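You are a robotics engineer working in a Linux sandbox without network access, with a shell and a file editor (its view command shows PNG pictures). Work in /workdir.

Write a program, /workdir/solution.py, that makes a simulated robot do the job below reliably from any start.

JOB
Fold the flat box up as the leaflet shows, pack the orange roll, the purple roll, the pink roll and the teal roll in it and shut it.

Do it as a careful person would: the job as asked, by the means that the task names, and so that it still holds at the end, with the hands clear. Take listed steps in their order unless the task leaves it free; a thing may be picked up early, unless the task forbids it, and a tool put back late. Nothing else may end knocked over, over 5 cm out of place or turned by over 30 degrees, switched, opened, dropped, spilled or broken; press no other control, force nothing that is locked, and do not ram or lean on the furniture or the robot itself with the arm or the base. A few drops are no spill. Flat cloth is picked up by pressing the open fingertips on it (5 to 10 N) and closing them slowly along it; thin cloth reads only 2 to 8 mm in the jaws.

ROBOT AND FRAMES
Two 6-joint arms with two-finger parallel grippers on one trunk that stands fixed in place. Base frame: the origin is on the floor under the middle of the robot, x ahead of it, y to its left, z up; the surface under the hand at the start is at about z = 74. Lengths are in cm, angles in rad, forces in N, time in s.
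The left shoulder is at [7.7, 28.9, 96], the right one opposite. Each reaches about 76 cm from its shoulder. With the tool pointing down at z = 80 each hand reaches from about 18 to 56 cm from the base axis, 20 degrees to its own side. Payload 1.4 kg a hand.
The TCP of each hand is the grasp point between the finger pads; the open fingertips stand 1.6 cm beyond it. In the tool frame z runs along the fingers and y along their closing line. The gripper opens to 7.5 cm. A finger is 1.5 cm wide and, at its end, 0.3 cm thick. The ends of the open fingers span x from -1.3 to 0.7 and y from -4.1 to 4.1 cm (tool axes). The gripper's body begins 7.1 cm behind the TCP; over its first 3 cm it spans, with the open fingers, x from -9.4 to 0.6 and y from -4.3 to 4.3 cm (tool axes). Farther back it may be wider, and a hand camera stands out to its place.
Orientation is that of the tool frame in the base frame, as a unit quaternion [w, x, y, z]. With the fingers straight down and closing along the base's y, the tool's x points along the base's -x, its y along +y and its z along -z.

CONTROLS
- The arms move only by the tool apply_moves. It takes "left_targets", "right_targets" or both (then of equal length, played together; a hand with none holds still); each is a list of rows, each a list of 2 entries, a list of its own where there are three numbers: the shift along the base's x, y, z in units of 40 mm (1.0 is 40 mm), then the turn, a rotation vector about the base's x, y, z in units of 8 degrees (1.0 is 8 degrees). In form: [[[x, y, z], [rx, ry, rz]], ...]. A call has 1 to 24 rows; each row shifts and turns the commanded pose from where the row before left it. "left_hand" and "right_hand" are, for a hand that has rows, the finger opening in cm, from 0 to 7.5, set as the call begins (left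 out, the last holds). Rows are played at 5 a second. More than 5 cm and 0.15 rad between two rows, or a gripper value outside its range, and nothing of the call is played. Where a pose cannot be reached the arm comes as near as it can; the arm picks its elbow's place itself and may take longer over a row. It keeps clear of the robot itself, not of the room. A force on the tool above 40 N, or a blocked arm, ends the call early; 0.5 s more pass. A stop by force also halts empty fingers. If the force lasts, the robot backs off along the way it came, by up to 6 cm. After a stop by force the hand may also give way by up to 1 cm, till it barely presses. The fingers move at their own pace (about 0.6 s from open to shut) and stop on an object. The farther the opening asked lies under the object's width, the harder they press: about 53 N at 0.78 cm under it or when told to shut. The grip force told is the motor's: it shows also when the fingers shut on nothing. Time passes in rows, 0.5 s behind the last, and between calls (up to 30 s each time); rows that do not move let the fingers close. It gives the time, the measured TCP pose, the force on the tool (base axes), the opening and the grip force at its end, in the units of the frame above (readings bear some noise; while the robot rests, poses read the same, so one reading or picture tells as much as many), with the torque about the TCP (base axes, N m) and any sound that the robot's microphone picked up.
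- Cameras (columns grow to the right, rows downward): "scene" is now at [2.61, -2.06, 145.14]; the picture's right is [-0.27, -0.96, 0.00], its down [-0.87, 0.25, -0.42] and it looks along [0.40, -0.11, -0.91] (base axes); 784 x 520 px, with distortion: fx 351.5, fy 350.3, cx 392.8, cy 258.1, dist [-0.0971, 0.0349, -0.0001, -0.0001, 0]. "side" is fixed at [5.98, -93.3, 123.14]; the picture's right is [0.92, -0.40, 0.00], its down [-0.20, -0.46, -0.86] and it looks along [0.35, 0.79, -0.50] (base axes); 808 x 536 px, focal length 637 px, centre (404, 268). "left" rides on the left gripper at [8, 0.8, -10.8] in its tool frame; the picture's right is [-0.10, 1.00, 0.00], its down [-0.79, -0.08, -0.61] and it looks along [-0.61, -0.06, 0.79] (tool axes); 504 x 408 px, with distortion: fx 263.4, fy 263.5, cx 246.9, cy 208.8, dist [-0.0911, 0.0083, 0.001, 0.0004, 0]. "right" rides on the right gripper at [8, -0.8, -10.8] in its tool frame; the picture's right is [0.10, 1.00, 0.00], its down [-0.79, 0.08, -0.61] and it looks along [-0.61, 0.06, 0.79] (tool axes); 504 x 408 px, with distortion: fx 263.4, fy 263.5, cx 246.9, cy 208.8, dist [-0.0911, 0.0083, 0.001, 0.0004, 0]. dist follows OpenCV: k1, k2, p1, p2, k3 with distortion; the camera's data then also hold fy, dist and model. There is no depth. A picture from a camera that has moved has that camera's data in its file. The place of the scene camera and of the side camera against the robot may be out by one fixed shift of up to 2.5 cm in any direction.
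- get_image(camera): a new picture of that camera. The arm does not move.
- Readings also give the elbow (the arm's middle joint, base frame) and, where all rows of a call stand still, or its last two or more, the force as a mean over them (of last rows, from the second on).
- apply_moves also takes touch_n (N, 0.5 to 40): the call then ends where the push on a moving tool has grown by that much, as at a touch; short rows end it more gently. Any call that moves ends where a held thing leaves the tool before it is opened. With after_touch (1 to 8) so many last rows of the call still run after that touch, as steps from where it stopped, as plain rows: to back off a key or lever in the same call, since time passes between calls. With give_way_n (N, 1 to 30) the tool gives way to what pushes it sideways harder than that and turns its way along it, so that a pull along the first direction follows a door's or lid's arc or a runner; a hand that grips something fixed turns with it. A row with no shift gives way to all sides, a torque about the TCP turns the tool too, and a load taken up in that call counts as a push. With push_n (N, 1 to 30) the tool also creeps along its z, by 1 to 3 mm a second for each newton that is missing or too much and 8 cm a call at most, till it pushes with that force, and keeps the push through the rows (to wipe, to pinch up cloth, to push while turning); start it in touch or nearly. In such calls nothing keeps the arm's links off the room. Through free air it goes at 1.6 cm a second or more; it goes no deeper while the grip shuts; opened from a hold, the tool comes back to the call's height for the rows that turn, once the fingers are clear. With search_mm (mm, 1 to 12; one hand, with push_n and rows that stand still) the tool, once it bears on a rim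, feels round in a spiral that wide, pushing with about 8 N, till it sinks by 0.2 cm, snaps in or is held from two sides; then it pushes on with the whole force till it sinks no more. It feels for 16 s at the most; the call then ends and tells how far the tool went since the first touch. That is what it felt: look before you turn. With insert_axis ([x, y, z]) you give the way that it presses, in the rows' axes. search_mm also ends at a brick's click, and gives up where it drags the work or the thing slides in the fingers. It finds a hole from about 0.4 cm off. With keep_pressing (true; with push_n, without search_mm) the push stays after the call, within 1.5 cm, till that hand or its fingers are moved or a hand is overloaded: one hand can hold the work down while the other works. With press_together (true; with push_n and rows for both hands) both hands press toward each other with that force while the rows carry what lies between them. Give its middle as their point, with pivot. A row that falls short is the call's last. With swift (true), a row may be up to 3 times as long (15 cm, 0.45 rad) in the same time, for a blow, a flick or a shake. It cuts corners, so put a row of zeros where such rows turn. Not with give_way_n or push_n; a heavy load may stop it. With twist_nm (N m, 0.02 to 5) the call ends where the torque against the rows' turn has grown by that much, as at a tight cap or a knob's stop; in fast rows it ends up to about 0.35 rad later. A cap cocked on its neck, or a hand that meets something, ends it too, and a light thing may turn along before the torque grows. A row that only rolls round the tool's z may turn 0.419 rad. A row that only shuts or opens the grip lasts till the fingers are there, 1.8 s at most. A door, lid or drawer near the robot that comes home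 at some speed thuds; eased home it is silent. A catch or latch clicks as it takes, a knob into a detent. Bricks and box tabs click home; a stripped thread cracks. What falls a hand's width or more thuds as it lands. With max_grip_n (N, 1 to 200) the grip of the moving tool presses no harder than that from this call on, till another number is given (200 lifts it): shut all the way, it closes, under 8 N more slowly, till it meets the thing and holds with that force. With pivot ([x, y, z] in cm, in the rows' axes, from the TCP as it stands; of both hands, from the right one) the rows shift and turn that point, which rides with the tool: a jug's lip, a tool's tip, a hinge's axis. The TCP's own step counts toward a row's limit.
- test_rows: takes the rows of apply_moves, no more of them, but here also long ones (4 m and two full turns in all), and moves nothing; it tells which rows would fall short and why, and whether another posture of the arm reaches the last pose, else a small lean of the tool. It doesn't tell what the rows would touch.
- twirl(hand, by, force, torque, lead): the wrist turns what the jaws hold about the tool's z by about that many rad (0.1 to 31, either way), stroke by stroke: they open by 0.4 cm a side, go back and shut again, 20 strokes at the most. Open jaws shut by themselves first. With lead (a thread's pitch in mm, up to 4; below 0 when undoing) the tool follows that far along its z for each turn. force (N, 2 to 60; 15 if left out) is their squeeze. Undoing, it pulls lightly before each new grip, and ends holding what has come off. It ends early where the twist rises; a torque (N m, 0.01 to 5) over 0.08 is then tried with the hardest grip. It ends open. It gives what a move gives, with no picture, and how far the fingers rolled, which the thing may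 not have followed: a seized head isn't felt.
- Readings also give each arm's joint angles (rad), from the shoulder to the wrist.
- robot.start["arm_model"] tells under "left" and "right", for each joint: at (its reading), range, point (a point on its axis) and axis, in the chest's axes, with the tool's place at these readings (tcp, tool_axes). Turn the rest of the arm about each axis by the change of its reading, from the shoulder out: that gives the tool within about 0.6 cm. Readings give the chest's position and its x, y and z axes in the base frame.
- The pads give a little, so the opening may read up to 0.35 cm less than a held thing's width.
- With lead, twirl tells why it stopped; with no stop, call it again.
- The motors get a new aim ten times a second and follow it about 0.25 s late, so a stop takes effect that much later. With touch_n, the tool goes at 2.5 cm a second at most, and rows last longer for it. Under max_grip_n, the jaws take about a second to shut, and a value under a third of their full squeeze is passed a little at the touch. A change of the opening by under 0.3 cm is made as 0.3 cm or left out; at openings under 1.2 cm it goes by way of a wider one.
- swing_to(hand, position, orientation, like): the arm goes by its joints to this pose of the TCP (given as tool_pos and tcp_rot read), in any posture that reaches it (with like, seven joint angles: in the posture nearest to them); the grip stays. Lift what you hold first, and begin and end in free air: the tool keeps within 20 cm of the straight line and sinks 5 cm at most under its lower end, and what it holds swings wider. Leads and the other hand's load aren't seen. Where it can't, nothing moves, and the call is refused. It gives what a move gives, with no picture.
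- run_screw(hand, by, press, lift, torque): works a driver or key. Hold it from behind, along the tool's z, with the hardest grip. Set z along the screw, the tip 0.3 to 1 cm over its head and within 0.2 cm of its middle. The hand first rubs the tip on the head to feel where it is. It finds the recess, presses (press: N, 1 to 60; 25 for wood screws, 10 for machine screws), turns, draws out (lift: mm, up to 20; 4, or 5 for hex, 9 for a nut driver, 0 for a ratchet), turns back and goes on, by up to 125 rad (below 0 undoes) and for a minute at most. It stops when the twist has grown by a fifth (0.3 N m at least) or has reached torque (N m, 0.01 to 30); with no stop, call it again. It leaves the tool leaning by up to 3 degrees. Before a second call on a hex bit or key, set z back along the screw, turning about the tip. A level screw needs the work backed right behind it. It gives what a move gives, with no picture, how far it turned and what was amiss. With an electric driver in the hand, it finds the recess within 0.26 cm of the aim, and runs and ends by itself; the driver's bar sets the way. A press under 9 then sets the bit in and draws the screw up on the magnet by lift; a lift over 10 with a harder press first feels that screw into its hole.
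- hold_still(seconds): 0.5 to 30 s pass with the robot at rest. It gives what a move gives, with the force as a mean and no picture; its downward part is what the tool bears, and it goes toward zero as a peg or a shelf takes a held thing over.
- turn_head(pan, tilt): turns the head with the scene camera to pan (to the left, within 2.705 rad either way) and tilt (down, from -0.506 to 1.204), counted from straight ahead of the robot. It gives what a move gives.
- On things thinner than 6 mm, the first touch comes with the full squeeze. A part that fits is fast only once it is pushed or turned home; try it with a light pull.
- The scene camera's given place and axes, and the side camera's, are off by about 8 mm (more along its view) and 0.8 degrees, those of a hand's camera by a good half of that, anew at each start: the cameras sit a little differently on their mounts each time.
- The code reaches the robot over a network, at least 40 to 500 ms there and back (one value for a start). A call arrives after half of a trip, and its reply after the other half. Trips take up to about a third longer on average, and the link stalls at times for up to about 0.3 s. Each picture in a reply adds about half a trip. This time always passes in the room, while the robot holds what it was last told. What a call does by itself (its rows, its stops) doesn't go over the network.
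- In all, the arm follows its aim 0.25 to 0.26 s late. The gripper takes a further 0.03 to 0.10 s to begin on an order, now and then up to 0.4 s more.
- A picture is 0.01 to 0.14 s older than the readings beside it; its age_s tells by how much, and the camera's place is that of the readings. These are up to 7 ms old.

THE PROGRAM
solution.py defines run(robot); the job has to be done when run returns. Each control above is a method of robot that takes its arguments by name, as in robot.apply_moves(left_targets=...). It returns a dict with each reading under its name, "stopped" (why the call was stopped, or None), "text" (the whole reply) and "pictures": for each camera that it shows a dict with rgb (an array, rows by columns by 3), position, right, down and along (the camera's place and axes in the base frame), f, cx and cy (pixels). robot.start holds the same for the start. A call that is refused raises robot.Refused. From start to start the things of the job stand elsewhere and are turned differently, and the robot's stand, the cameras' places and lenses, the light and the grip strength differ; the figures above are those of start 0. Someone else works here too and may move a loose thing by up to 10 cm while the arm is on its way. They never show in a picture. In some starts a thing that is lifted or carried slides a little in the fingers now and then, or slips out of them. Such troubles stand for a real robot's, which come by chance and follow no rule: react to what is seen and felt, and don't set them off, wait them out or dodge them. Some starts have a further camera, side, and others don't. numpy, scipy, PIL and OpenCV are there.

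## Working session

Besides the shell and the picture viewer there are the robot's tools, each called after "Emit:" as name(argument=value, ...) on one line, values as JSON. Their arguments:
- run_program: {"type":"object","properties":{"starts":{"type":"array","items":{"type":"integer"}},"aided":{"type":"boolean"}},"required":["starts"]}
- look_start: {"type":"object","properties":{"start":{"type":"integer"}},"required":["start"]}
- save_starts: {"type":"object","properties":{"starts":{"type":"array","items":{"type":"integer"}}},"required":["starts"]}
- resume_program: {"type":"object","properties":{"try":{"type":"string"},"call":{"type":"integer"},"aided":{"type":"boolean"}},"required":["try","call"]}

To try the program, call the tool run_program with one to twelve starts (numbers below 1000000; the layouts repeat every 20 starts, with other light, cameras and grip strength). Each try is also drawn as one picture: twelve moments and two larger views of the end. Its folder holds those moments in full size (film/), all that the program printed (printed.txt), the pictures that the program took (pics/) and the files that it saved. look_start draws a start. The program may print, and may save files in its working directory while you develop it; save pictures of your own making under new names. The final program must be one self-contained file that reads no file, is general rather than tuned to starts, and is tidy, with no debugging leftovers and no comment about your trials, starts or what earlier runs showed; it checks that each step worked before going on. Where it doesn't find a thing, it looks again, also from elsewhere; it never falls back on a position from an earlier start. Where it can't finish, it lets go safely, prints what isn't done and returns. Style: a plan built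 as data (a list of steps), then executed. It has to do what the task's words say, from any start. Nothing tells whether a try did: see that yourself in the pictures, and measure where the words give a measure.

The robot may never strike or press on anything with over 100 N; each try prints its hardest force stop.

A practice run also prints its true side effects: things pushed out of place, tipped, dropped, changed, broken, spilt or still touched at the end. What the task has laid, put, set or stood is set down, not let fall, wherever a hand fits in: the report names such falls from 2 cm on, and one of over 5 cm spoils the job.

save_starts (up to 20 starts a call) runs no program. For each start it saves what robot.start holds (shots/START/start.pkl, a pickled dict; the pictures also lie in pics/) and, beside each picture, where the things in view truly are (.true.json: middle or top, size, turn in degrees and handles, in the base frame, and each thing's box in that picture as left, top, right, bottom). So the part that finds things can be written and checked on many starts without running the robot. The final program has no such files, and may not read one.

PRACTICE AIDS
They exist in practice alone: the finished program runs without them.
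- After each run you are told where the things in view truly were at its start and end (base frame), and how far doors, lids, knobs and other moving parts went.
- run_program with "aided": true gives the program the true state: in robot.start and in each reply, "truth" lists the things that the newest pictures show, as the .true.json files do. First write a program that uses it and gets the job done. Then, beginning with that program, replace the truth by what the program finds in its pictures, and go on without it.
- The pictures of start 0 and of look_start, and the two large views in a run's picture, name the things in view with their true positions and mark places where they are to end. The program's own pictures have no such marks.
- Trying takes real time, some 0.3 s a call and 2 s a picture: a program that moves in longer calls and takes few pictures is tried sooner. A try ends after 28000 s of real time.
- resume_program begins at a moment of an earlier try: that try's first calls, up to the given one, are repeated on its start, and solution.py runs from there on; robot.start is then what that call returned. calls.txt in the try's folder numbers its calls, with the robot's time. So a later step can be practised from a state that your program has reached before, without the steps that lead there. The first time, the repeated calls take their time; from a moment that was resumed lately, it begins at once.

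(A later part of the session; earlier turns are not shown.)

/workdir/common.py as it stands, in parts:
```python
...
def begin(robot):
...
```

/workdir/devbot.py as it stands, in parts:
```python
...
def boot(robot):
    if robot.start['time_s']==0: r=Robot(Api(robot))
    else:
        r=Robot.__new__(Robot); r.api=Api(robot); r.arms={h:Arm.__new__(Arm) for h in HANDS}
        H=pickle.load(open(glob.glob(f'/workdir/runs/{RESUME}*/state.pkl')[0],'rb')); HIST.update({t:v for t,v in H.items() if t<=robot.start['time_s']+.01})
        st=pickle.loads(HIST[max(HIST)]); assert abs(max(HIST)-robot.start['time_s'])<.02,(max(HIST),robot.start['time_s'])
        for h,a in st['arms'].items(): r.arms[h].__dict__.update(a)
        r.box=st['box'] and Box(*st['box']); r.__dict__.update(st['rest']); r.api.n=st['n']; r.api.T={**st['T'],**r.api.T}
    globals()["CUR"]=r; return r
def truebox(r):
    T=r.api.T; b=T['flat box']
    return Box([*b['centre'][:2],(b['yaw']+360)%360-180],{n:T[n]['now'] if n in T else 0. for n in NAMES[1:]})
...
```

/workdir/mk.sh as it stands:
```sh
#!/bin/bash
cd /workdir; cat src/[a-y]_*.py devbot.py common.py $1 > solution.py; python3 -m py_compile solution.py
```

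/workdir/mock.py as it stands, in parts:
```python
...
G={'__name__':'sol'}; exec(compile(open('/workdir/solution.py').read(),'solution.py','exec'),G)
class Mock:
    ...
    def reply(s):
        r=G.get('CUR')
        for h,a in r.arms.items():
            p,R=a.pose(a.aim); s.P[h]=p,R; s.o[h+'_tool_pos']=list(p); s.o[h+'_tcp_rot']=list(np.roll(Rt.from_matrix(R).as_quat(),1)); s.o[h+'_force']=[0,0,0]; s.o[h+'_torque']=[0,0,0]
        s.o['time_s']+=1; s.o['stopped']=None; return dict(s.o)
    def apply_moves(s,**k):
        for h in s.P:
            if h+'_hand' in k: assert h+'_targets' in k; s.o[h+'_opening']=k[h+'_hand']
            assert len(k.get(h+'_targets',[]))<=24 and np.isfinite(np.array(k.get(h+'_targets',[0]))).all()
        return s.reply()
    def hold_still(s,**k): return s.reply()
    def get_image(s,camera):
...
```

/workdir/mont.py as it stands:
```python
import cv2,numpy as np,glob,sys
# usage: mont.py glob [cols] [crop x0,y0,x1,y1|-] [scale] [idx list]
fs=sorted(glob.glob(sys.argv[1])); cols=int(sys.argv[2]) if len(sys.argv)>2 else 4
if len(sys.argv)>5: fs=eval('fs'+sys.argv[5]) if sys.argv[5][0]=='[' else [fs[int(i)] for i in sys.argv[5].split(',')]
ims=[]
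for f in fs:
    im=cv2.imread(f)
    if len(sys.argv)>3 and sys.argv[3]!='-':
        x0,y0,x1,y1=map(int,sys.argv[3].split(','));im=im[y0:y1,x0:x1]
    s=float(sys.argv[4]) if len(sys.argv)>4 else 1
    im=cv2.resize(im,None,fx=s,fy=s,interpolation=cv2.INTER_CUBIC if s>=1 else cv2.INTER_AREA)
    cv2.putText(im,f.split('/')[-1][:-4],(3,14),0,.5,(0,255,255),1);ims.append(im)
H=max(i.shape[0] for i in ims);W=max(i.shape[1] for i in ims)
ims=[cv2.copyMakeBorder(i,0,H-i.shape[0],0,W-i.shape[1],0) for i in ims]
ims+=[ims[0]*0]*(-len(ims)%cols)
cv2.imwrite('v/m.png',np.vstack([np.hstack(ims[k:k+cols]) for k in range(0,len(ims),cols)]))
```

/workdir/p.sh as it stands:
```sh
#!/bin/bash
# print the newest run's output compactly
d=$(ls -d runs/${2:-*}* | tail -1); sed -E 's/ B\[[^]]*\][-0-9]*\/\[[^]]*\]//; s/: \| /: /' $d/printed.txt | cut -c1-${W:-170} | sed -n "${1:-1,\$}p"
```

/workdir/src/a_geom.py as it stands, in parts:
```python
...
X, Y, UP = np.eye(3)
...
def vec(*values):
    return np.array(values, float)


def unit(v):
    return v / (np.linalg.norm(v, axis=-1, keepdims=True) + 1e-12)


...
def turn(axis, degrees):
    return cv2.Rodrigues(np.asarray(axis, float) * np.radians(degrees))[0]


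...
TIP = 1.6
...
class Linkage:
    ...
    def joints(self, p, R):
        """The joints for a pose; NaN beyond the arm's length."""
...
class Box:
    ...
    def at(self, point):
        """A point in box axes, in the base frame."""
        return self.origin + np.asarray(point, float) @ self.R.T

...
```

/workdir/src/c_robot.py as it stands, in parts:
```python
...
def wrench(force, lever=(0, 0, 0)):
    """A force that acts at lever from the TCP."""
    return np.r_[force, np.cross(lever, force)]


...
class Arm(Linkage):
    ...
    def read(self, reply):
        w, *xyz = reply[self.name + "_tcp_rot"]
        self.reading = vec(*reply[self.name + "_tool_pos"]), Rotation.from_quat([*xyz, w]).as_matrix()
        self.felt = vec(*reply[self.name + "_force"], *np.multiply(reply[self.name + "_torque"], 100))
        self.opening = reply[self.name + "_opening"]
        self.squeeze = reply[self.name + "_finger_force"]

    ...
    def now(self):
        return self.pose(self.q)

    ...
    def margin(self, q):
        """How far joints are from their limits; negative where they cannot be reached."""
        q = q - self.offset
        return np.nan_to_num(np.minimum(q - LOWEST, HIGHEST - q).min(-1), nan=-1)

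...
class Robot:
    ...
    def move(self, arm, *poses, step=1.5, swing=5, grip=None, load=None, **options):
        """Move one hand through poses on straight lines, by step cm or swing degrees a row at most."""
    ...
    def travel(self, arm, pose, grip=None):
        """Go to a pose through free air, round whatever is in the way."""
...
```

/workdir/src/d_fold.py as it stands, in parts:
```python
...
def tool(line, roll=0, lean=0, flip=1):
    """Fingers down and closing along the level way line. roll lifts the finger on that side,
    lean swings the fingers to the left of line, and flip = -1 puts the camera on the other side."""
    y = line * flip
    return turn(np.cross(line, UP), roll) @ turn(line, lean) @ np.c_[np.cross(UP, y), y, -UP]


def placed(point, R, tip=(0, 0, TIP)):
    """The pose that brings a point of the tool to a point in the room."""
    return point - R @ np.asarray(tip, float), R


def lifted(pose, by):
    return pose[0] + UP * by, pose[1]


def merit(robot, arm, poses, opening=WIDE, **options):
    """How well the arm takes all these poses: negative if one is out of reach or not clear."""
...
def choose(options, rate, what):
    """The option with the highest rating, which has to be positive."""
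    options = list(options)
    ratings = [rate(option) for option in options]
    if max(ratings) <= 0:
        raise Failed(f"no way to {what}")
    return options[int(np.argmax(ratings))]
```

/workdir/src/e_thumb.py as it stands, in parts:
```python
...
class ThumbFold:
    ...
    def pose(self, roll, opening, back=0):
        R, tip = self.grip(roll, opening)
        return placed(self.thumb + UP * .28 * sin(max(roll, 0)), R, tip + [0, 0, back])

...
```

Emit:
resume_program(try="029_start18", call=16, aided=true)

```text
start 18: the program crashed; ended at 37 s after 0 calls; force stops 0; side effects: none; picture: runs/031_start18/film.png
truly, at the start (base frame, cm): flat box middle [39.5, -10.4, 74.1], turned 173.0 degrees; orange roll middle [35.6, 22.7, 75.5], turned -141.0 degrees; flat box inside top [39.4, -10.5, 74.3], turned 173.0 degrees; purple roll middle [35.4, 14.1, 75.5], turned -106.0 degrees; pink roll middle [44.2, 22.6, 75.5], turned -71.0 degrees; teal roll middle [44.0, 14.0, 75.5], turned -36.0 degrees; flat box right side middle [29.4, -9.2, 74.1], turned to 0.0 degrees (shut 90.0, open 0.0); flat box right front ear middle [30.7, 1.5, 74.1], turned to 0.0 degrees (shut 90.0, open 0.0); label roll tray middle [39.8, 18.4, 74.6], turned -91.0 degrees; flat box right back ear middle [28.2, -19.7, 74.1], turned to 0.0 degrees (shut 90.0, open 0.0); flat box front wall middle [40.7, 0.2, 74.1], turned to -0.0 degrees (shut 90.0, open 0.0); flat box wall top middle [40.9, 2.5, 74.1], turned to 0.0 degrees (shut 90.0, open 0.0); flat box back wall middle [38.2, -20.9, 74.1], turned to -0.0 degrees (shut 90.0, open 0.0); flat box inner wall middle [41.2, 4.7, 74.1], turned to 0.0 degrees (shut 90.0, open 0.0); flat box right lid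 wing middle [27.9, -30.2, 74.1], turned to 0.0 degrees (shut 90.0, open 0.0); flat box left side middle [49.5, -11.5, 74.1], turned to 0.0 degrees (shut 90.0, open 0.0)
truly, at the end (base frame, cm): flat box middle [34.7, -14.6, 74.2], turned 177.0 degrees; orange roll middle [35.6, 22.7, 75.5], turned -141.0 degrees; flat box inside top [34.7, -14.7, 74.3], turned 177.0 degrees; purple roll middle [35.4, 14.1, 75.5], turned -106.0 degrees; pink roll middle [44.2, 22.6, 75.5], turned -71.0 degrees; teal roll middle [44.0, 14.0, 75.5], turned -36.0 degrees; flat box right side middle [24.6, -14.0, 74.2], turned to 0.0 degrees (shut 90.0, open 0.0); flat box back wall middle [34.2, -25.2, 74.2], turned to 0.0 degrees (shut 90.0, open 0.0); flat box left side middle [44.9, -15.1, 74.2], turned to 0.0 degrees (shut 90.0, open 0.0); flat box front wall middle [35.3, -4.0, 74.2], turned to 0.0 degrees (shut 90.0, open 0.0); flat box right back ear middle [24.1, -24.6, 74.2], turned to 0.0 degrees (shut 90.0, open 0.0); flat box left back ear middle [44.3, -25.6, 74.2], turned to 0.0 degrees (shut 90.0, open 0.0); flat box wall top middle [35.4, -1.7, 74.2], turned to -0.0 degrees (shut 90.0, open 0.0); flat box right front ear middle [25.2, -3.3, 74.2], turned to 0.0 degrees (shut 90.0, open 0.0); flat box inner wall middle [35.5, 0.6, 74.2], turned to -0.0 degrees (shut 90.0, open 0.0); flat box left front ear middle [45.4, -4.4, 74.2], turned to 0.0 degrees (shut 90.0, open 0.0)
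truly, parts that move: flat box right side turns from 90 (shut) to 0 (open) degrees: 0 at the start, 0 to 0 on the way, 0 at the end; flat box right front ear turns from 90 (shut) to 0 (open) degrees: 0 at the start, 0 to 0 on the way, 0 at the end; flat box right back ear turns from 90 (shut) to 0 (open) degrees: 0 at the start, 0 to 0 on the way, 0 at the end; flat box front wall turns from 90 (shut) to 0 (open) degrees: -0 at the start, -0 to -0 on the way, 0 at the end; flat box wall top turns from 90 (shut) to 0 (open) degrees: 0 at the start, 0 to 0 on the way, -0 at the end; flat box back wall turns from 90 (shut) to 0 (open) degrees: -0 at the start, -0 to -0 on the way, 0 at the end; flat box inner wall turns from 90 (shut) to 0 (open) degrees: 0 at the start, 0 to 0 on the way, -0 at the end; flat box right lid wing turns from 90 (shut) to 0 (open) degrees: 0 at the start, 0 to 0 on the way, 0 at the end
Traceback (most recent call last):
  File "solution.py", line 972, in run
    r,R,L=begin(robot)
          ~~~~~^^^^^^^
  File "solution.py", line 937, in begin
    r=boot(robot); R=r.arms['right']; L=r.arms['left']
  File "solution.py", line 900, in boot
    st=pickle.loads(HIST[max(HIST)]); assert abs(max(HIST)-robot.start['time_s'])<.02,(max(HIST),robot.start['time_s'])
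                                             ^^^^^^^^^^^^^^^^^^^^^^^^^^^^^^^^^^^^^^^^
AssertionError: (36.7, 36.8)
```

```bash
cd /workdir; python - <<'EOF'
s=open('devbot.py').read()
s=s.replace("if t<=robot.start['time_s']+.01})","if t<=robot.start['time_s']+.7})").replace("robot.start['time_s'])<.02","robot.start['time_s'])<1.5")
open('devbot.py','w').write(s)
EOF
./mk.sh e17.py
```

```text
(no output)
```

Emit:
resume_program(try="029_start18", call=16, aided=true)

```text
start 18: the program crashed; ended at 227 s after 104 calls; force stops 0; side effects: none; picture: runs/032_start18/film.png
truly, at the start (base frame, cm): flat box middle [39.5, -10.4, 74.1], turned 173.0 degrees; orange roll middle [35.6, 22.7, 75.5], turned -141.0 degrees; flat box inside top [39.4, -10.5, 74.3], turned 173.0 degrees; purple roll middle [35.4, 14.1, 75.5], turned -106.0 degrees; pink roll middle [44.2, 22.6, 75.5], turned -71.0 degrees; teal roll middle [44.0, 14.0, 75.5], turned -36.0 degrees; flat box right side middle [29.4, -9.2, 74.1], turned to 0.0 degrees (shut 90.0, open 0.0); flat box right front ear middle [30.7, 1.5, 74.1], turned to 0.0 degrees (shut 90.0, open 0.0); label roll tray middle [39.8, 18.4, 74.6], turned -91.0 degrees; flat box right back ear middle [28.2, -19.7, 74.1], turned to 0.0 degrees (shut 90.0, open 0.0); flat box front wall middle [40.7, 0.2, 74.1], turned to -0.0 degrees (shut 90.0, open 0.0); flat box wall top middle [40.9, 2.5, 74.1], turned to 0.0 degrees (shut 90.0, open 0.0); flat box back wall middle [38.2, -20.9, 74.1], turned to -0.0 degrees (shut 90.0, open 0.0); flat box inner wall middle [41.2, 4.7, 74.1], turned to 0.0 degrees (shut 90.0, open 0.0); flat box right lid wing middle [27.9, -30.2, 74.1], turned to 0.0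 degrees (shut 90.0, open 0.0); flat box left side middle [49.5, -11.5, 74.1], turned to 0.0 degrees (shut 90.0, open 0.0)
truly, at the end (base frame, cm): flat box middle [35.9, -15.0, 74.2], turned -177.0 degrees; orange roll middle [35.6, 22.7, 75.5], turned -141.0 degrees; flat box inside top [35.9, -15.2, 74.3], turned -177.0 degrees; purple roll middle [35.4, 14.1, 75.5], turned -106.0 degrees; pink roll middle [44.2, 22.6, 75.5], turned -71.0 degrees; teal roll middle [44.0, 14.0, 75.5], turned -36.0 degrees; flat box right lid wing middle [27.9, -36.5, 74.2], turned to 0.2 degrees (shut 90.0, open 0.0); flat box lid middle [37.0, -35.7, 74.1], turned to 0.0 degrees (shut 90.0, open 0.0); flat box lid flap middle [37.5, -45.4, 74.2], turned to 0.1 degrees (shut 90.0, open 0.0); flat box right back ear middle [27.1, -26.1, 75.7], turned to 0.0 degrees (shut 90.0, open 0.0); flat box back wall middle [36.5, -25.6, 74.2], turned to -0.0 degrees (shut 90.0, open 0.0); flat box left lid wing middle [46.2, -35.5, 74.2], turned to 0.0 degrees (shut 90.0, open 0.0); flat box left back ear middle [46.2, -25.0, 75.2], turned to 0.0 degrees (shut 90.0, open 0.0); flat box right side middle [26.5, -15.5, 75.7], turned to 51.8 degrees (shut 90.0, open 0.0); flat box left side middle [45.7, -14.5, 75.2], turned to 34.0 degrees (shut 90.0, open 0.0); label roll tray middle [39.8, 18.4, 74.6], turned -91.0 degrees
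truly, parts that move: flat box right side turns from 90 (shut) to 0 (open) degrees: 0 at the start, 0 to 105.9 on the way, 51.8 at the end; flat box right front ear turns from 90 (shut) to 0 (open) degrees: 0 at the start, 0 to 0 on the way, -0 at the end; flat box right back ear turns from 90 (shut) to 0 (open) degrees: 0 at the start, 0 to 0 on the way, 0 at the end; flat box front wall turns from 90 (shut) to 0 (open) degrees: -0 at the start, -0 to 0.1 on the way, 0.1 at the end; flat box wall top turns from 90 (shut) to 0 (open) degrees: 0 at the start, 0 to 0 on the way, -0 at the end; flat box back wall turns from 90 (shut) to 0 (open) degrees: -0 at the start, -0.1 to -0 on the way, -0 at the end; flat box inner wall turns from 90 (shut) to 0 (open) degrees: 0 at the start, 0 to 0 on the way, -0 at the end; flat box right lid wing turns from 90 (shut) to 0 (open) degrees: 0 at the start, 0 to 0.2 on the way, 0.2 at the end
near side N24 H5 G11 0->66 d2.8 0,0,1: [a-2 th0 d2.2 g11 F5,31][a14 th24 d2.1 g12 F7,27]H[a14 th24 d2.1 g11 F5,26][a27 th45 d2.2 g10 F6,27]H[a28 th45 d2.2 g11 F6,27][a39 th61 d2.2 g9 F6,26] rest 27/28 box[0.2 0.  0. ]
near side N24 H5 G11 28->98 d3.3 0,0,1: [a3 th27 d2.9 g14 F4,30][a16 th50 d2.9 g11 F6,27][a27 th70 d2.5 g10 F5,27][a36 th82 d2.3 g9 F5,26][a39 th106 d2.2 g0 F5,23] rest 52/51 box[ 0.2 -0.1  0. ]
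STOP 75 stopped in row 6 (right hand): the arm was blocked (hand on something outside); the commanded pose is now the 
far side N22 H5 G11 0->66 d2.8 0,0,-1: [a-2 th24 d2.5 g16 F3,27][a13 th50 d2.4 g2 F6,23][a27 th64 d2.2 g0 F7,20][a37 th70 d1.6 g0 F8,22] rest 34/31 box[-1.6  0.   1. ]
Traceback (most recent call last):
  File "solution.py", line 975, in run
    try: thumb_grip(r,R,name,w,160,(0,-3,3),**{**kw,'hold':kw.get('hold',0)*(k==0)}); save(r)
         ~~~~~~~~~~^^^^^^^^^^^^^^^^^^^^^^^^^^^^^^^^^^^^^^^^^^^^^^^^^^^^^^^^^^^^^^^^^
  File "solution.py", line 969, in thumb_grip
    r.box=r.box.folded({name:rest}); ft=r.look(arm.name,{name:(max(0,start-10),rest+20)}); snap(r,ft)
                                        ~~~~~~^^^^^^^^^^^^^^^^^^^^^^^^^^^^^^^^^^^^^^^^^^^
  File "solution.py", line 726, in look
    raise Failed("the box is not seen where it should be")
<run_path>.Failed: the box is not seen where it should be
```

```bash
cd /workdir; ./p.sh | head -4 | cut -c1-50; grep -n "" runs/032*/calls.txt | sed -n '72,77p' | cut -c1-260; ls runs/032*/pics/*.png | tail -4; python mont.py 'runs/032*/pics/*right.png' 4 - 0.8 '[-4:]'
```

```text
near side N24 H5 G11 0->66 d2.8 0,0,1: [a-2 th0 d2
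near side N24 H5 G11 28->98 d3.3 0,0,1: [a3 th27 d
STOP 75 stopped in row 6 (right hand): the arm was
far side N22 H5 G11 0->66 d2.8 0,0,-1: [a-2 th24 d
72:72 135.2 s apply_moves
73:73 138.0 s apply_moves
74:74 140.0 s apply_moves
75:75 142.3 s apply_moves
76:76 144.1 s apply_moves
77:77 148.4 s apply_moves
runs/032_start18/pics/102_right.png
runs/032_start18/pics/122_right.png
runs/032_start18/pics/125_right.png
runs/032_start18/pics/152_right.png
```

View /workdir/v/m.png

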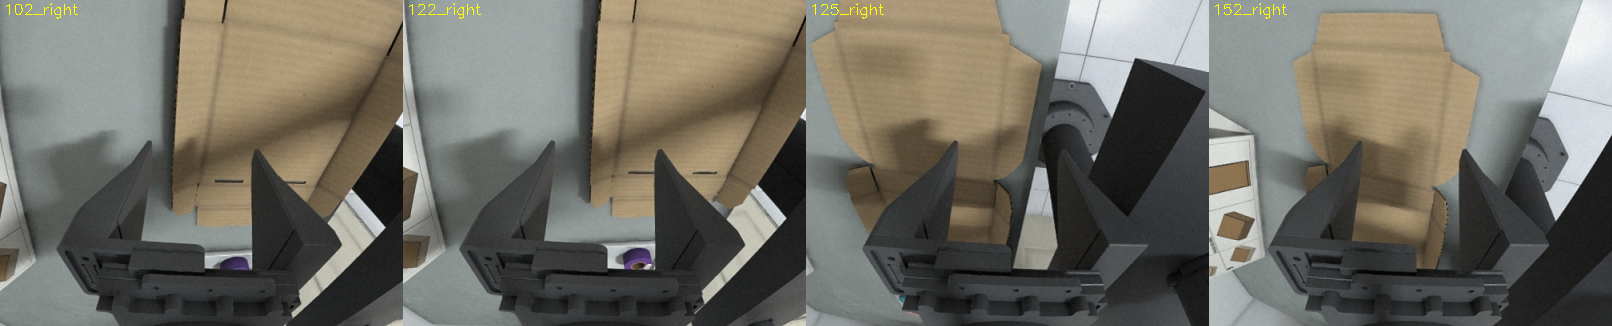

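```bash
cd /workdir; cat >> mock.py <<'EOF'
EOF
python - <<'EOF'
s=open('mock.py').read()
s=s.replace("        return s.reply()\n    def hold","""        if os.environ.get('OFF'):
            for h,a in G['CUR'].arms.items():
                if h+'_targets' in k:
                    p,R=a.pose(a.aim); o=a.told[0]-p; l=getattr(s,h,o*0); setattr(s,h,o)
                    if np.linalg.norm(o)>3: print(G['CUR'].api.n+1,len(k[h+'_targets']),o.round(1),'%.1f d%.1f rot%.0f'%(np.linalg.norm(o),np.linalg.norm(o-l),np.degrees(np.linalg.norm(G['rotation_vector'](a.told[1]@R.T)))))
        return s.reply()
    def hold""")
open('mock.py','w').write(s)
EOF
OFF=1 timeout 14 python -u mock.py 18 16 | cut -c1-60 | awk '/near side N24 H5 G11 32/{p=1} p' | head -16; for n in 016 017 018 019 020 021 022; do grep -l blocked runs/$n*/printed.txt; done 2>/dev/null; grep -B2 -A1 blocked runs/0[12]*/printed.txt | cut -c1-200 | head -24
```

```text
near side N24 H5 G11 32->138 d3.4 0,0,1: [a5 th0 d2.0 g0 F0,
65 4 [-0.9  0.1 -3.7] 3.8 d2.5 rot1
66 4 [-1.5  0.1 -6.6] 6.8 d3.0 rot2
67 4 [-6.  -0.6 -6.5] 8.9 d4.6 rot11
68 8 [-8.2 -1.7 -5.2] 9.8 d2.8 rot16
69 7 [-11.   -3.2  -5.7] 12.8 d3.3 rot23
70 6 [-12.   -4.4  -6.5] 14.4 d1.7 rot27
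71 5 [-3.6 -0.8 -3.9] 5.4 d9.5 rot9
far side N22 H5 G11 0->66 d2.8 0,0,-1: [a-4 th0 d1.8 g0 F0,0
82 4 [-1.9 -0.7 -3.5] 4.1 d2.6 rot4
83 4 [-3.7 -0.9 -6.1] 7.2 d3.1 rot7
84 4 [-8.3 -1.9 -6.1] 10.4 d4.7 rot17
85 7 [-9.8 -2.4 -5.1] 11.3 d1.8 rot20
86 6 [-11.5  -3.5  -5.6] 13.3 d2.2 rot24
87 5 [-12.5  -4.4  -6.1] 14.6 d1.4 rot27
88 5 [-13.2  -5.   -6.6] 15.6 d1.1 rot30
runs/016_start18/printed.txt
runs/022_start18/printed.txt
runs/016_start18/printed.txt:STOP stopped in row 6 (left hand): the arm was blocked (hand on something outside); the commanded pose is now the measured one
runs/016_start18/printed.txt-6 down: r dp[-0.6 -0.3 -0.2] F[ 0.  -0.8  8.2] |  [39.5, -10.4, 74.2] 173.0 0
--
runs/016_start18/printed.txt-13 27.9: | far=-0.0 near=-0.0 back=-0.0 front=0.0 [42.4, -10.3, 74.2] 169.0 0
runs/016_start18/printed.txt-15 free: r dp[ 0.3  0.5 -1.9] F[ 1.2  1.1 -1.4] | far=0.0 near=-0.0 back=-0.0 front=0.0 [42.4, -10.3, 74.2] 169.0 0
runs/016_start18/printed.txt:STOP stopped in row 5 (left hand): the arm was blocked (hand on something outside); the commanded pose is now the measured one
runs/016_start18/printed.txt-19 down: r dp[-2.8  0.2 -0.4] F[-6.1  1.9 26.5] |  [42.8, -10.5, 74.2] 169.0 0
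--
runs/022_start18/printed.txt-102 far rot 8.0 load -1.3: r dp[ 0.2 -0.5 -0.8] dr[-0.  3.  1.] F[ 1. -2. 18.] o2.56 g0.0 | far=0.1 [44.2, -10.9, 74.1] 171.0 0
runs/022_start18/printed.txt-103 far rot 18.0 load -1.6: r dp[-0.  -0.6 -1.2] dr[-1.  3.  1.] F[ 2. -0. 18.] o2.52 g0.0 | far=0.1 [44.2, -10.9, 74.1] 171.0 0
runs/022_start18/printed.txt:STOP stopped in row 9 (right hand): the arm was blocked (hand on something outside); the commanded pose is now the measured one
runs/022_start18/printed.txt-104 far rot 29.0 load -3.0: r dp[0. 0. 0.] dr[0. 0. 0.] F[-0. -0.  4.] o2.56 g0.1 | far=0.1 [44.2, -10.9, 74.1] 171.0 0
--
runs/022_start18/printed.txt-137 far rot 6.5 load -1.2: r dp[-1.2 -0.4 -0.8] dr[-1.  3. -0.] F[ 1. -2. 20.] o2.48 g0.1 | far=0.0 [43.6, -11.0, 74.1] 171.0 0
runs/022_start18/printed.txt-138 far rot 16.5 load -1.2: r dp[-1.4 -0.5 -1.2] dr[-1.  3. -0.] F[ 0. -1. 20.] o2.44 g0.1 | far=0.0 [43.6, -11.0, 74.1] 171.0 0
runs/022_start18/printed.txt:STOP stopped in row 9 (right hand): the arm was blocked (hand on something outside); the commanded pose is now the measured one
runs/022_start18/printed.txt-139 far rot 27.5 load -2.1: r dp[0. 0. 0.] dr[0. 0. 0.] F[-0. -1.  4.] o2.48 g0.0 | far=0.0 [43.6, -11.0, 74.1] 171.0 0
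--
runs/022_start18/printed.txt-155 far rot 3.5 load -1.4: r dp[-0.2 -0.5 -0.8] dr[-1.  0. -0.] F[ 1. -1. 18.] o2.48 g0.1 | far=0.0 [43.4, -11.0, 74.1] 172.0 0
runs/022_start18/printed.txt-156 far rot 13.5 load -1.6: r dp[-0.4 -0.6 -1.1] dr[-1.  1. -0.] F[ 3. -1. 17.] o2.44 g0.1 | far=0.0 [43.4, -11.0, 74.1] 172.0 0
runs/022_start18/printed.txt:STOP stopped in row 9 (right hand): the arm was blocked (hand on something outside); the commanded pose is now the measured one
runs/022_start18/printed.txt-157 far rot 24.5 load -3.4: r dp[0. 0. 0.] dr[0. 0. 0.] F[-0. -1.  3.] o2.48 g0.0 | far=0.0 [43.4, -11.0, 74.1] 172.0 0
```

```bash
cd /workdir; cat > e18.py <<'EOF'
RESUME="029"
def slide(r,arm,pt,u,a,N,op=5,both=False,amp=4):
    rad=unit((vec(*pt)-arm.base)*[1,1,0]); way=np.cross(UP,rad); u=rad*u; f=max((1,-1),key=lambda f:arm.margin(arm.joints(*placed(vec(*pt),tool(u,a,0,f)))))
    R=tool(u,a,0,f); tip=vec(0,0 if both else -f*op/2,TIP); P=lambda s,z=0:placed(vec(*pt)+way*s+UP*z,R,tip); res=[]
    r.travel(arm,P(0,3),op)
    for n in N:
        W=wrench(-UP*n,R@tip); z=0 if n else 1.5; b0=truebox(r).place
        r.move(arm,P(0,z),step=.5,load=W*.5,wait=2); r.move(arm,load=W,wait=2); out=[]
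        for s in (1,-1):
            A=amp*(.4+n/14) if n else 1.5
            r.move(arm,P(s*A*.7,z),step=.8,load=W); F=[]; x=[]
            for k in (.85,1): r.move(arm,P(s*A*k,z),step=.4,load=W); F.append(arm.felt[:3]); x.append((arm.now[0]+arm.now[1]@tip-pt)@way)
            F=np.mean(F,0); out.append(f'F({F@way:.1f},{F@rad:.0f},{F[2]:.1f}) x{x[0]:.1f},{x[1]:.1f} box{(truebox(r).place-b0)[:2]@way[:2]:.1f}')
        r.move(arm,P(0,z),step=1,load=W*.3); print(f'a{a} N{n}',*out); r.move(arm,P(0,2),wait=1)
def run(robot):
    r,R,L=begin(robot)
    print('table/card'); slide(r,R,(35,-20,74.3),1,0,(0,8,16),7,True,3)
    r.move(R,lifted(R.now,8)); r.box=truebox(r)
    print('tip/table')
    for a in (4,25): slide(r,R,(30,-56,74),1,a,(0,8) if a==4 else (8,))
    P=placed(r.box.at((0,9,.3)),tool(Y,0,0)); P=choose([placed(P[0]-UP*1.6,tool(turn(UP,h)@Y,0,l)) for h in (0,-30,-55,30) for l in (0,10,-10,20,-20)],lambda P:merit(r,L,[P,lifted(P,4)]),'hold')
    r.travel(L,lifted(P,3),5)
    for k in (3,10,17,23): r.move(L,P,step=1,load=wrench(-UP*k,P[1]@[0,0,TIP]),wait=2)
    print('tip/card',L.felt[:3])
    for a in (4,15,30): slide(r,R,(36,-36,74.3),1,a,(0,8) if a==4 else (8,))
EOF
./mk.sh e18.py; timeout 60 python -u mock.py 18 16 | cut -c1-100 | tail -2
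```

```text
a15 N8 F(0.0,0,0.0) x3.3,3.9 box0.0 F(0.0,0,0.0) x-3.3,-3.9 box0.0
a30 N8 F(0.0,0,0.0) x3.3,3.9 box0.0 F(0.0,0,0.0) x-3.3,-3.9 box0.0
```

Emit:
resume_program(try="029_start18", call=16, aided=true)

```text
start 18: the program crashed; ended at 217 s after 112 calls; force stops 1, the hardest at 43 N; side effects: roll box front is still touched; roll box lid is still touched; picture: runs/033_start18/film.png
truly, at the start (base frame, cm): flat box middle [39.5, -10.4, 74.1], turned 173.0 degrees; orange roll middle [35.6, 22.7, 75.5], turned -141.0 degrees; flat box inside top [39.4, -10.5, 74.3], turned 173.0 degrees; purple roll middle [35.4, 14.1, 75.5], turned -106.0 degrees; pink roll middle [44.2, 22.6, 75.5], turned -71.0 degrees; teal roll middle [44.0, 14.0, 75.5], turned -36.0 degrees; flat box right side middle [29.4, -9.2, 74.1], turned to 0.0 degrees (shut 90.0, open 0.0); flat box right front ear middle [30.7, 1.5, 74.1], turned to 0.0 degrees (shut 90.0, open 0.0); label roll tray middle [39.8, 18.4, 74.6], turned -91.0 degrees; flat box right back ear middle [28.2, -19.7, 74.1], turned to 0.0 degrees (shut 90.0, open 0.0); flat box front wall middle [40.7, 0.2, 74.1], turned to -0.0 degrees (shut 90.0, open 0.0); flat box wall top middle [40.9, 2.5, 74.1], turned to 0.0 degrees (shut 90.0, open 0.0); flat box back wall middle [38.2, -20.9, 74.1], turned to -0.0 degrees (shut 90.0, open 0.0); flat box inner wall middle [41.2, 4.7, 74.1], turned to 0.0 degrees (shut 90.0, open 0.0); flat box right lid wing middle [27.9, -30.2, 74.1], turned to 0.0 degrees (shut 90.0, open 0.0); flat box left side middle [49.5, -11.5, 74.1], turned to 0.0 degrees (shut 90.0, open 0.0)
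truly, at the end (base frame, cm): flat box middle [36.3, -14.5, 74.2], turned 178.0 degrees; orange roll middle [35.6, 22.7, 75.5], turned -141.0 degrees; flat box inside top [36.3, -14.6, 74.3], turned 178.0 degrees; purple roll middle [35.4, 14.1, 75.5], turned -106.0 degrees; pink roll middle [44.2, 22.6, 75.5], turned -71.0 degrees; teal roll middle [44.0, 14.0, 75.5], turned -36.0 degrees; flat box front wall middle [36.7, -3.8, 74.1], turned to 0.0 degrees (shut 90.0, open 0.0); flat box wall top middle [36.8, -1.5, 74.1], turned to 0.1 degrees (shut 90.0, open 0.0); flat box lid middle [35.5, -35.2, 74.1], turned to 0.1 degrees (shut 90.0, open 0.0); flat box inner wall middle [36.9, 0.7, 74.2], turned to 0.0 degrees (shut 90.0, open 0.0); flat box right lid wing middle [26.4, -35.1, 74.2], turned to 0.1 degrees (shut 90.0, open 0.0); flat box right front ear middle [26.6, -3.3, 74.2], turned to 0.0 degrees (shut 90.0, open 0.0); flat box lid flap middle [35.2, -44.8, 74.2], turned to 0.1 degrees (shut 90.0, open 0.0); flat box left lid wing middle [44.7, -35.8, 74.2], turned to 0.1 degrees (shut 90.0, open 0.0); flat box back wall middle [35.9, -25.1, 74.2], turned to -0.1 degrees (shut 90.0, open 0.0); flat box left front ear middle [46.8, -4.1, 74.2], turned to 0.0 degrees (shut 90.0, open 0.0)
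truly, parts that move: flat box right side turns from 90 (shut) to 0 (open) degrees: 0 at the start, 0 to 0 on the way, 0 at the end; flat box right front ear turns from 90 (shut) to 0 (open) degrees: 0 at the start, 0 to 0 on the way, 0 at the end; flat box right back ear turns from 90 (shut) to 0 (open) degrees: 0 at the start, 0 to 0 on the way, 0 at the end; flat box front wall turns from 90 (shut) to 0 (open) degrees: -0 at the start, -0 to 0.1 on the way, 0 at the end; flat box wall top turns from 90 (shut) to 0 (open) degrees: 0 at the start, 0 to 0.1 on the way, 0.1 at the end; flat box back wall turns from 90 (shut) to 0 (open) degrees: -0 at the start, -0.1 to -0 on the way, -0.1 at the end; flat box inner wall turns from 90 (shut) to 0 (open) degrees: 0 at the start, 0 to 0 on the way, 0 at the end; flat box right lid wing turns from 90 (shut) to 0 (open) degrees: 0 at the start, 0 to 0.1 on the way, 0.1 at the end
table/card
a0 N0 F(-0.7,-2,0.4) x1.0,1.1 box0.0 F(0.4,2,-1.9) x-1.7,-1.9 box0.0
a0 N8 F(-3.5,-3,10.3) x0.1,0.5 box0.9 F(5.7,1,10.8) x-0.9,-1.3 box-0.6
a0 N16 F(-6.4,-3,17.2) x-0.2,0.5 box0.9 F(8.8,-2,22.1) x-0.4,-0.7 box-0.1
tip/table
a4 N0 F(-0.5,-2,0.2) x1.0,1.3 box0.0 F(0.3,3,-1.1) x-1.3,-1.5 box0.0
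a4 N8 F(-7.7,-3,9.4) x-0.3,-0.3 box0.0 F(7.0,-1,15.4) x-0.3,-0.2 box0.0
a25 N8 F(-9.5,-8,25.4) x0.3,0.2 box0.0 F(6.0,-4,15.7) x0.4,0.4 box0.0
tip/card [ 2.4  0.9 29.9]
a4 N0 F(-1.6,-2,1.0) x1.2,1.5 box0.0 F(1.3,3,-1.5) x-1.2,-1.5 box0.0
a4 N8 F(-6.1,-2,8.1) x0.4,0.9 box0.0 F(9.5,-0,14.3) x1.1,1.1 box0.0
a15 N8 F(-8.2,-3,18.4) x0.2,0.2 box0.0 F(8.2,-2,9.4) x0.4,0.0 box0.0
STOP 128 stopped in row 2 (right hand): the force on the tool passed its limit at 43 N (the readings are from after the
Traceback (most recent call last):
  File "solution.py", line 969, in run
    for a in (4,15,30): slide(r,R,(36,-36,74.3),1,a,(0,8) if a==4 else (8,))
                        ~~~~~^^^^^^^^^^^^^^^^^^^^^^^^^^^^^^^^^^^^^^^^^^^^^^^
  File "solution.py", line 956, in slide
    for k in (.85,1): r.move(arm,P(s*A*k,z),step=.4,load=W); F.append(arm.felt[:3]); x.append((arm.now[0]+arm.now[1]@tip-pt)@way)
                      ~~~~~~^^^^^^^^^^^^^^^^^^^^^^^^^^^^^^^
  File "solution.py", line 614, in move
    return self.play({arm.name: path}, None if grip is None else {arm.name: grip},
           ~~~~~~~~~^^^^^^^^^^^^^^^^^^^^^^^^^^^^^^^^^^^^^^^^^^^^^^^^^^^^^^^^^^^^^^
  File "solution.py", line 603, in play
    raise Stopped(reply["stopped"])
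<run_path>.Stopped: stopped in row 2 (right hand): the force on the tool passed its limit at 43 N (the readings are from after the stop); the commanded pose is now the measured one
```

```bash
cd /workdir; ls; cat mk.sh p.sh; wc -l src/*.py devbot.py common.py e17.py e18.py mock.py
```

```text
__pycache__
a1.py
a2.py
a3.py
cam.py
common.py
devbot.py
dv.py
e1.py
e10.py
e11.py
e12.py
e13.py
e14.py
e15.py
e16.py
e17.py
e18.py
e2.py
e3.py
e4.py
e5.py
e6.py
e7.py
e8.py
e9.py
flatfit.py
lib0.py
lib1.py
lib2.py
lib3.py
lib4.py
mk.sh
mock.py
mont.py
p.sh
pics
runs
shots
solution.py
src
start0
t1.py
t10.py
t11.py
t12.py
t2.py
t3.py
t4.py
t5.py
t6.py
t7.py
t8.py
t9.py
v
#!/bin/bash
cd /workdir; cat src/[a-y]_*.py devbot.py common.py $1 > solution.py; python3 -m py_compile solution.py
#!/bin/bash
# print the newest run's output compactly
d=$(ls -d runs/${2:-*}* | tail -1); sed -E 's/ B\[[^]]*\][-0-9]*\/\[[^]]*\]//; s/: \| /: /' $d/printed.txt | cut -c1-${W:-170} | sed -n "${1:-1,\$}p"
  272 src/a_geom.py
  196 src/b_vision.py
  266 src/c_robot.py
   36 src/d_fold.py
   98 src/e_thumb.py
   53 devbot.py
   23 common.py
   32 e17.py
   25 e18.py
   51 mock.py
 1052 total
```

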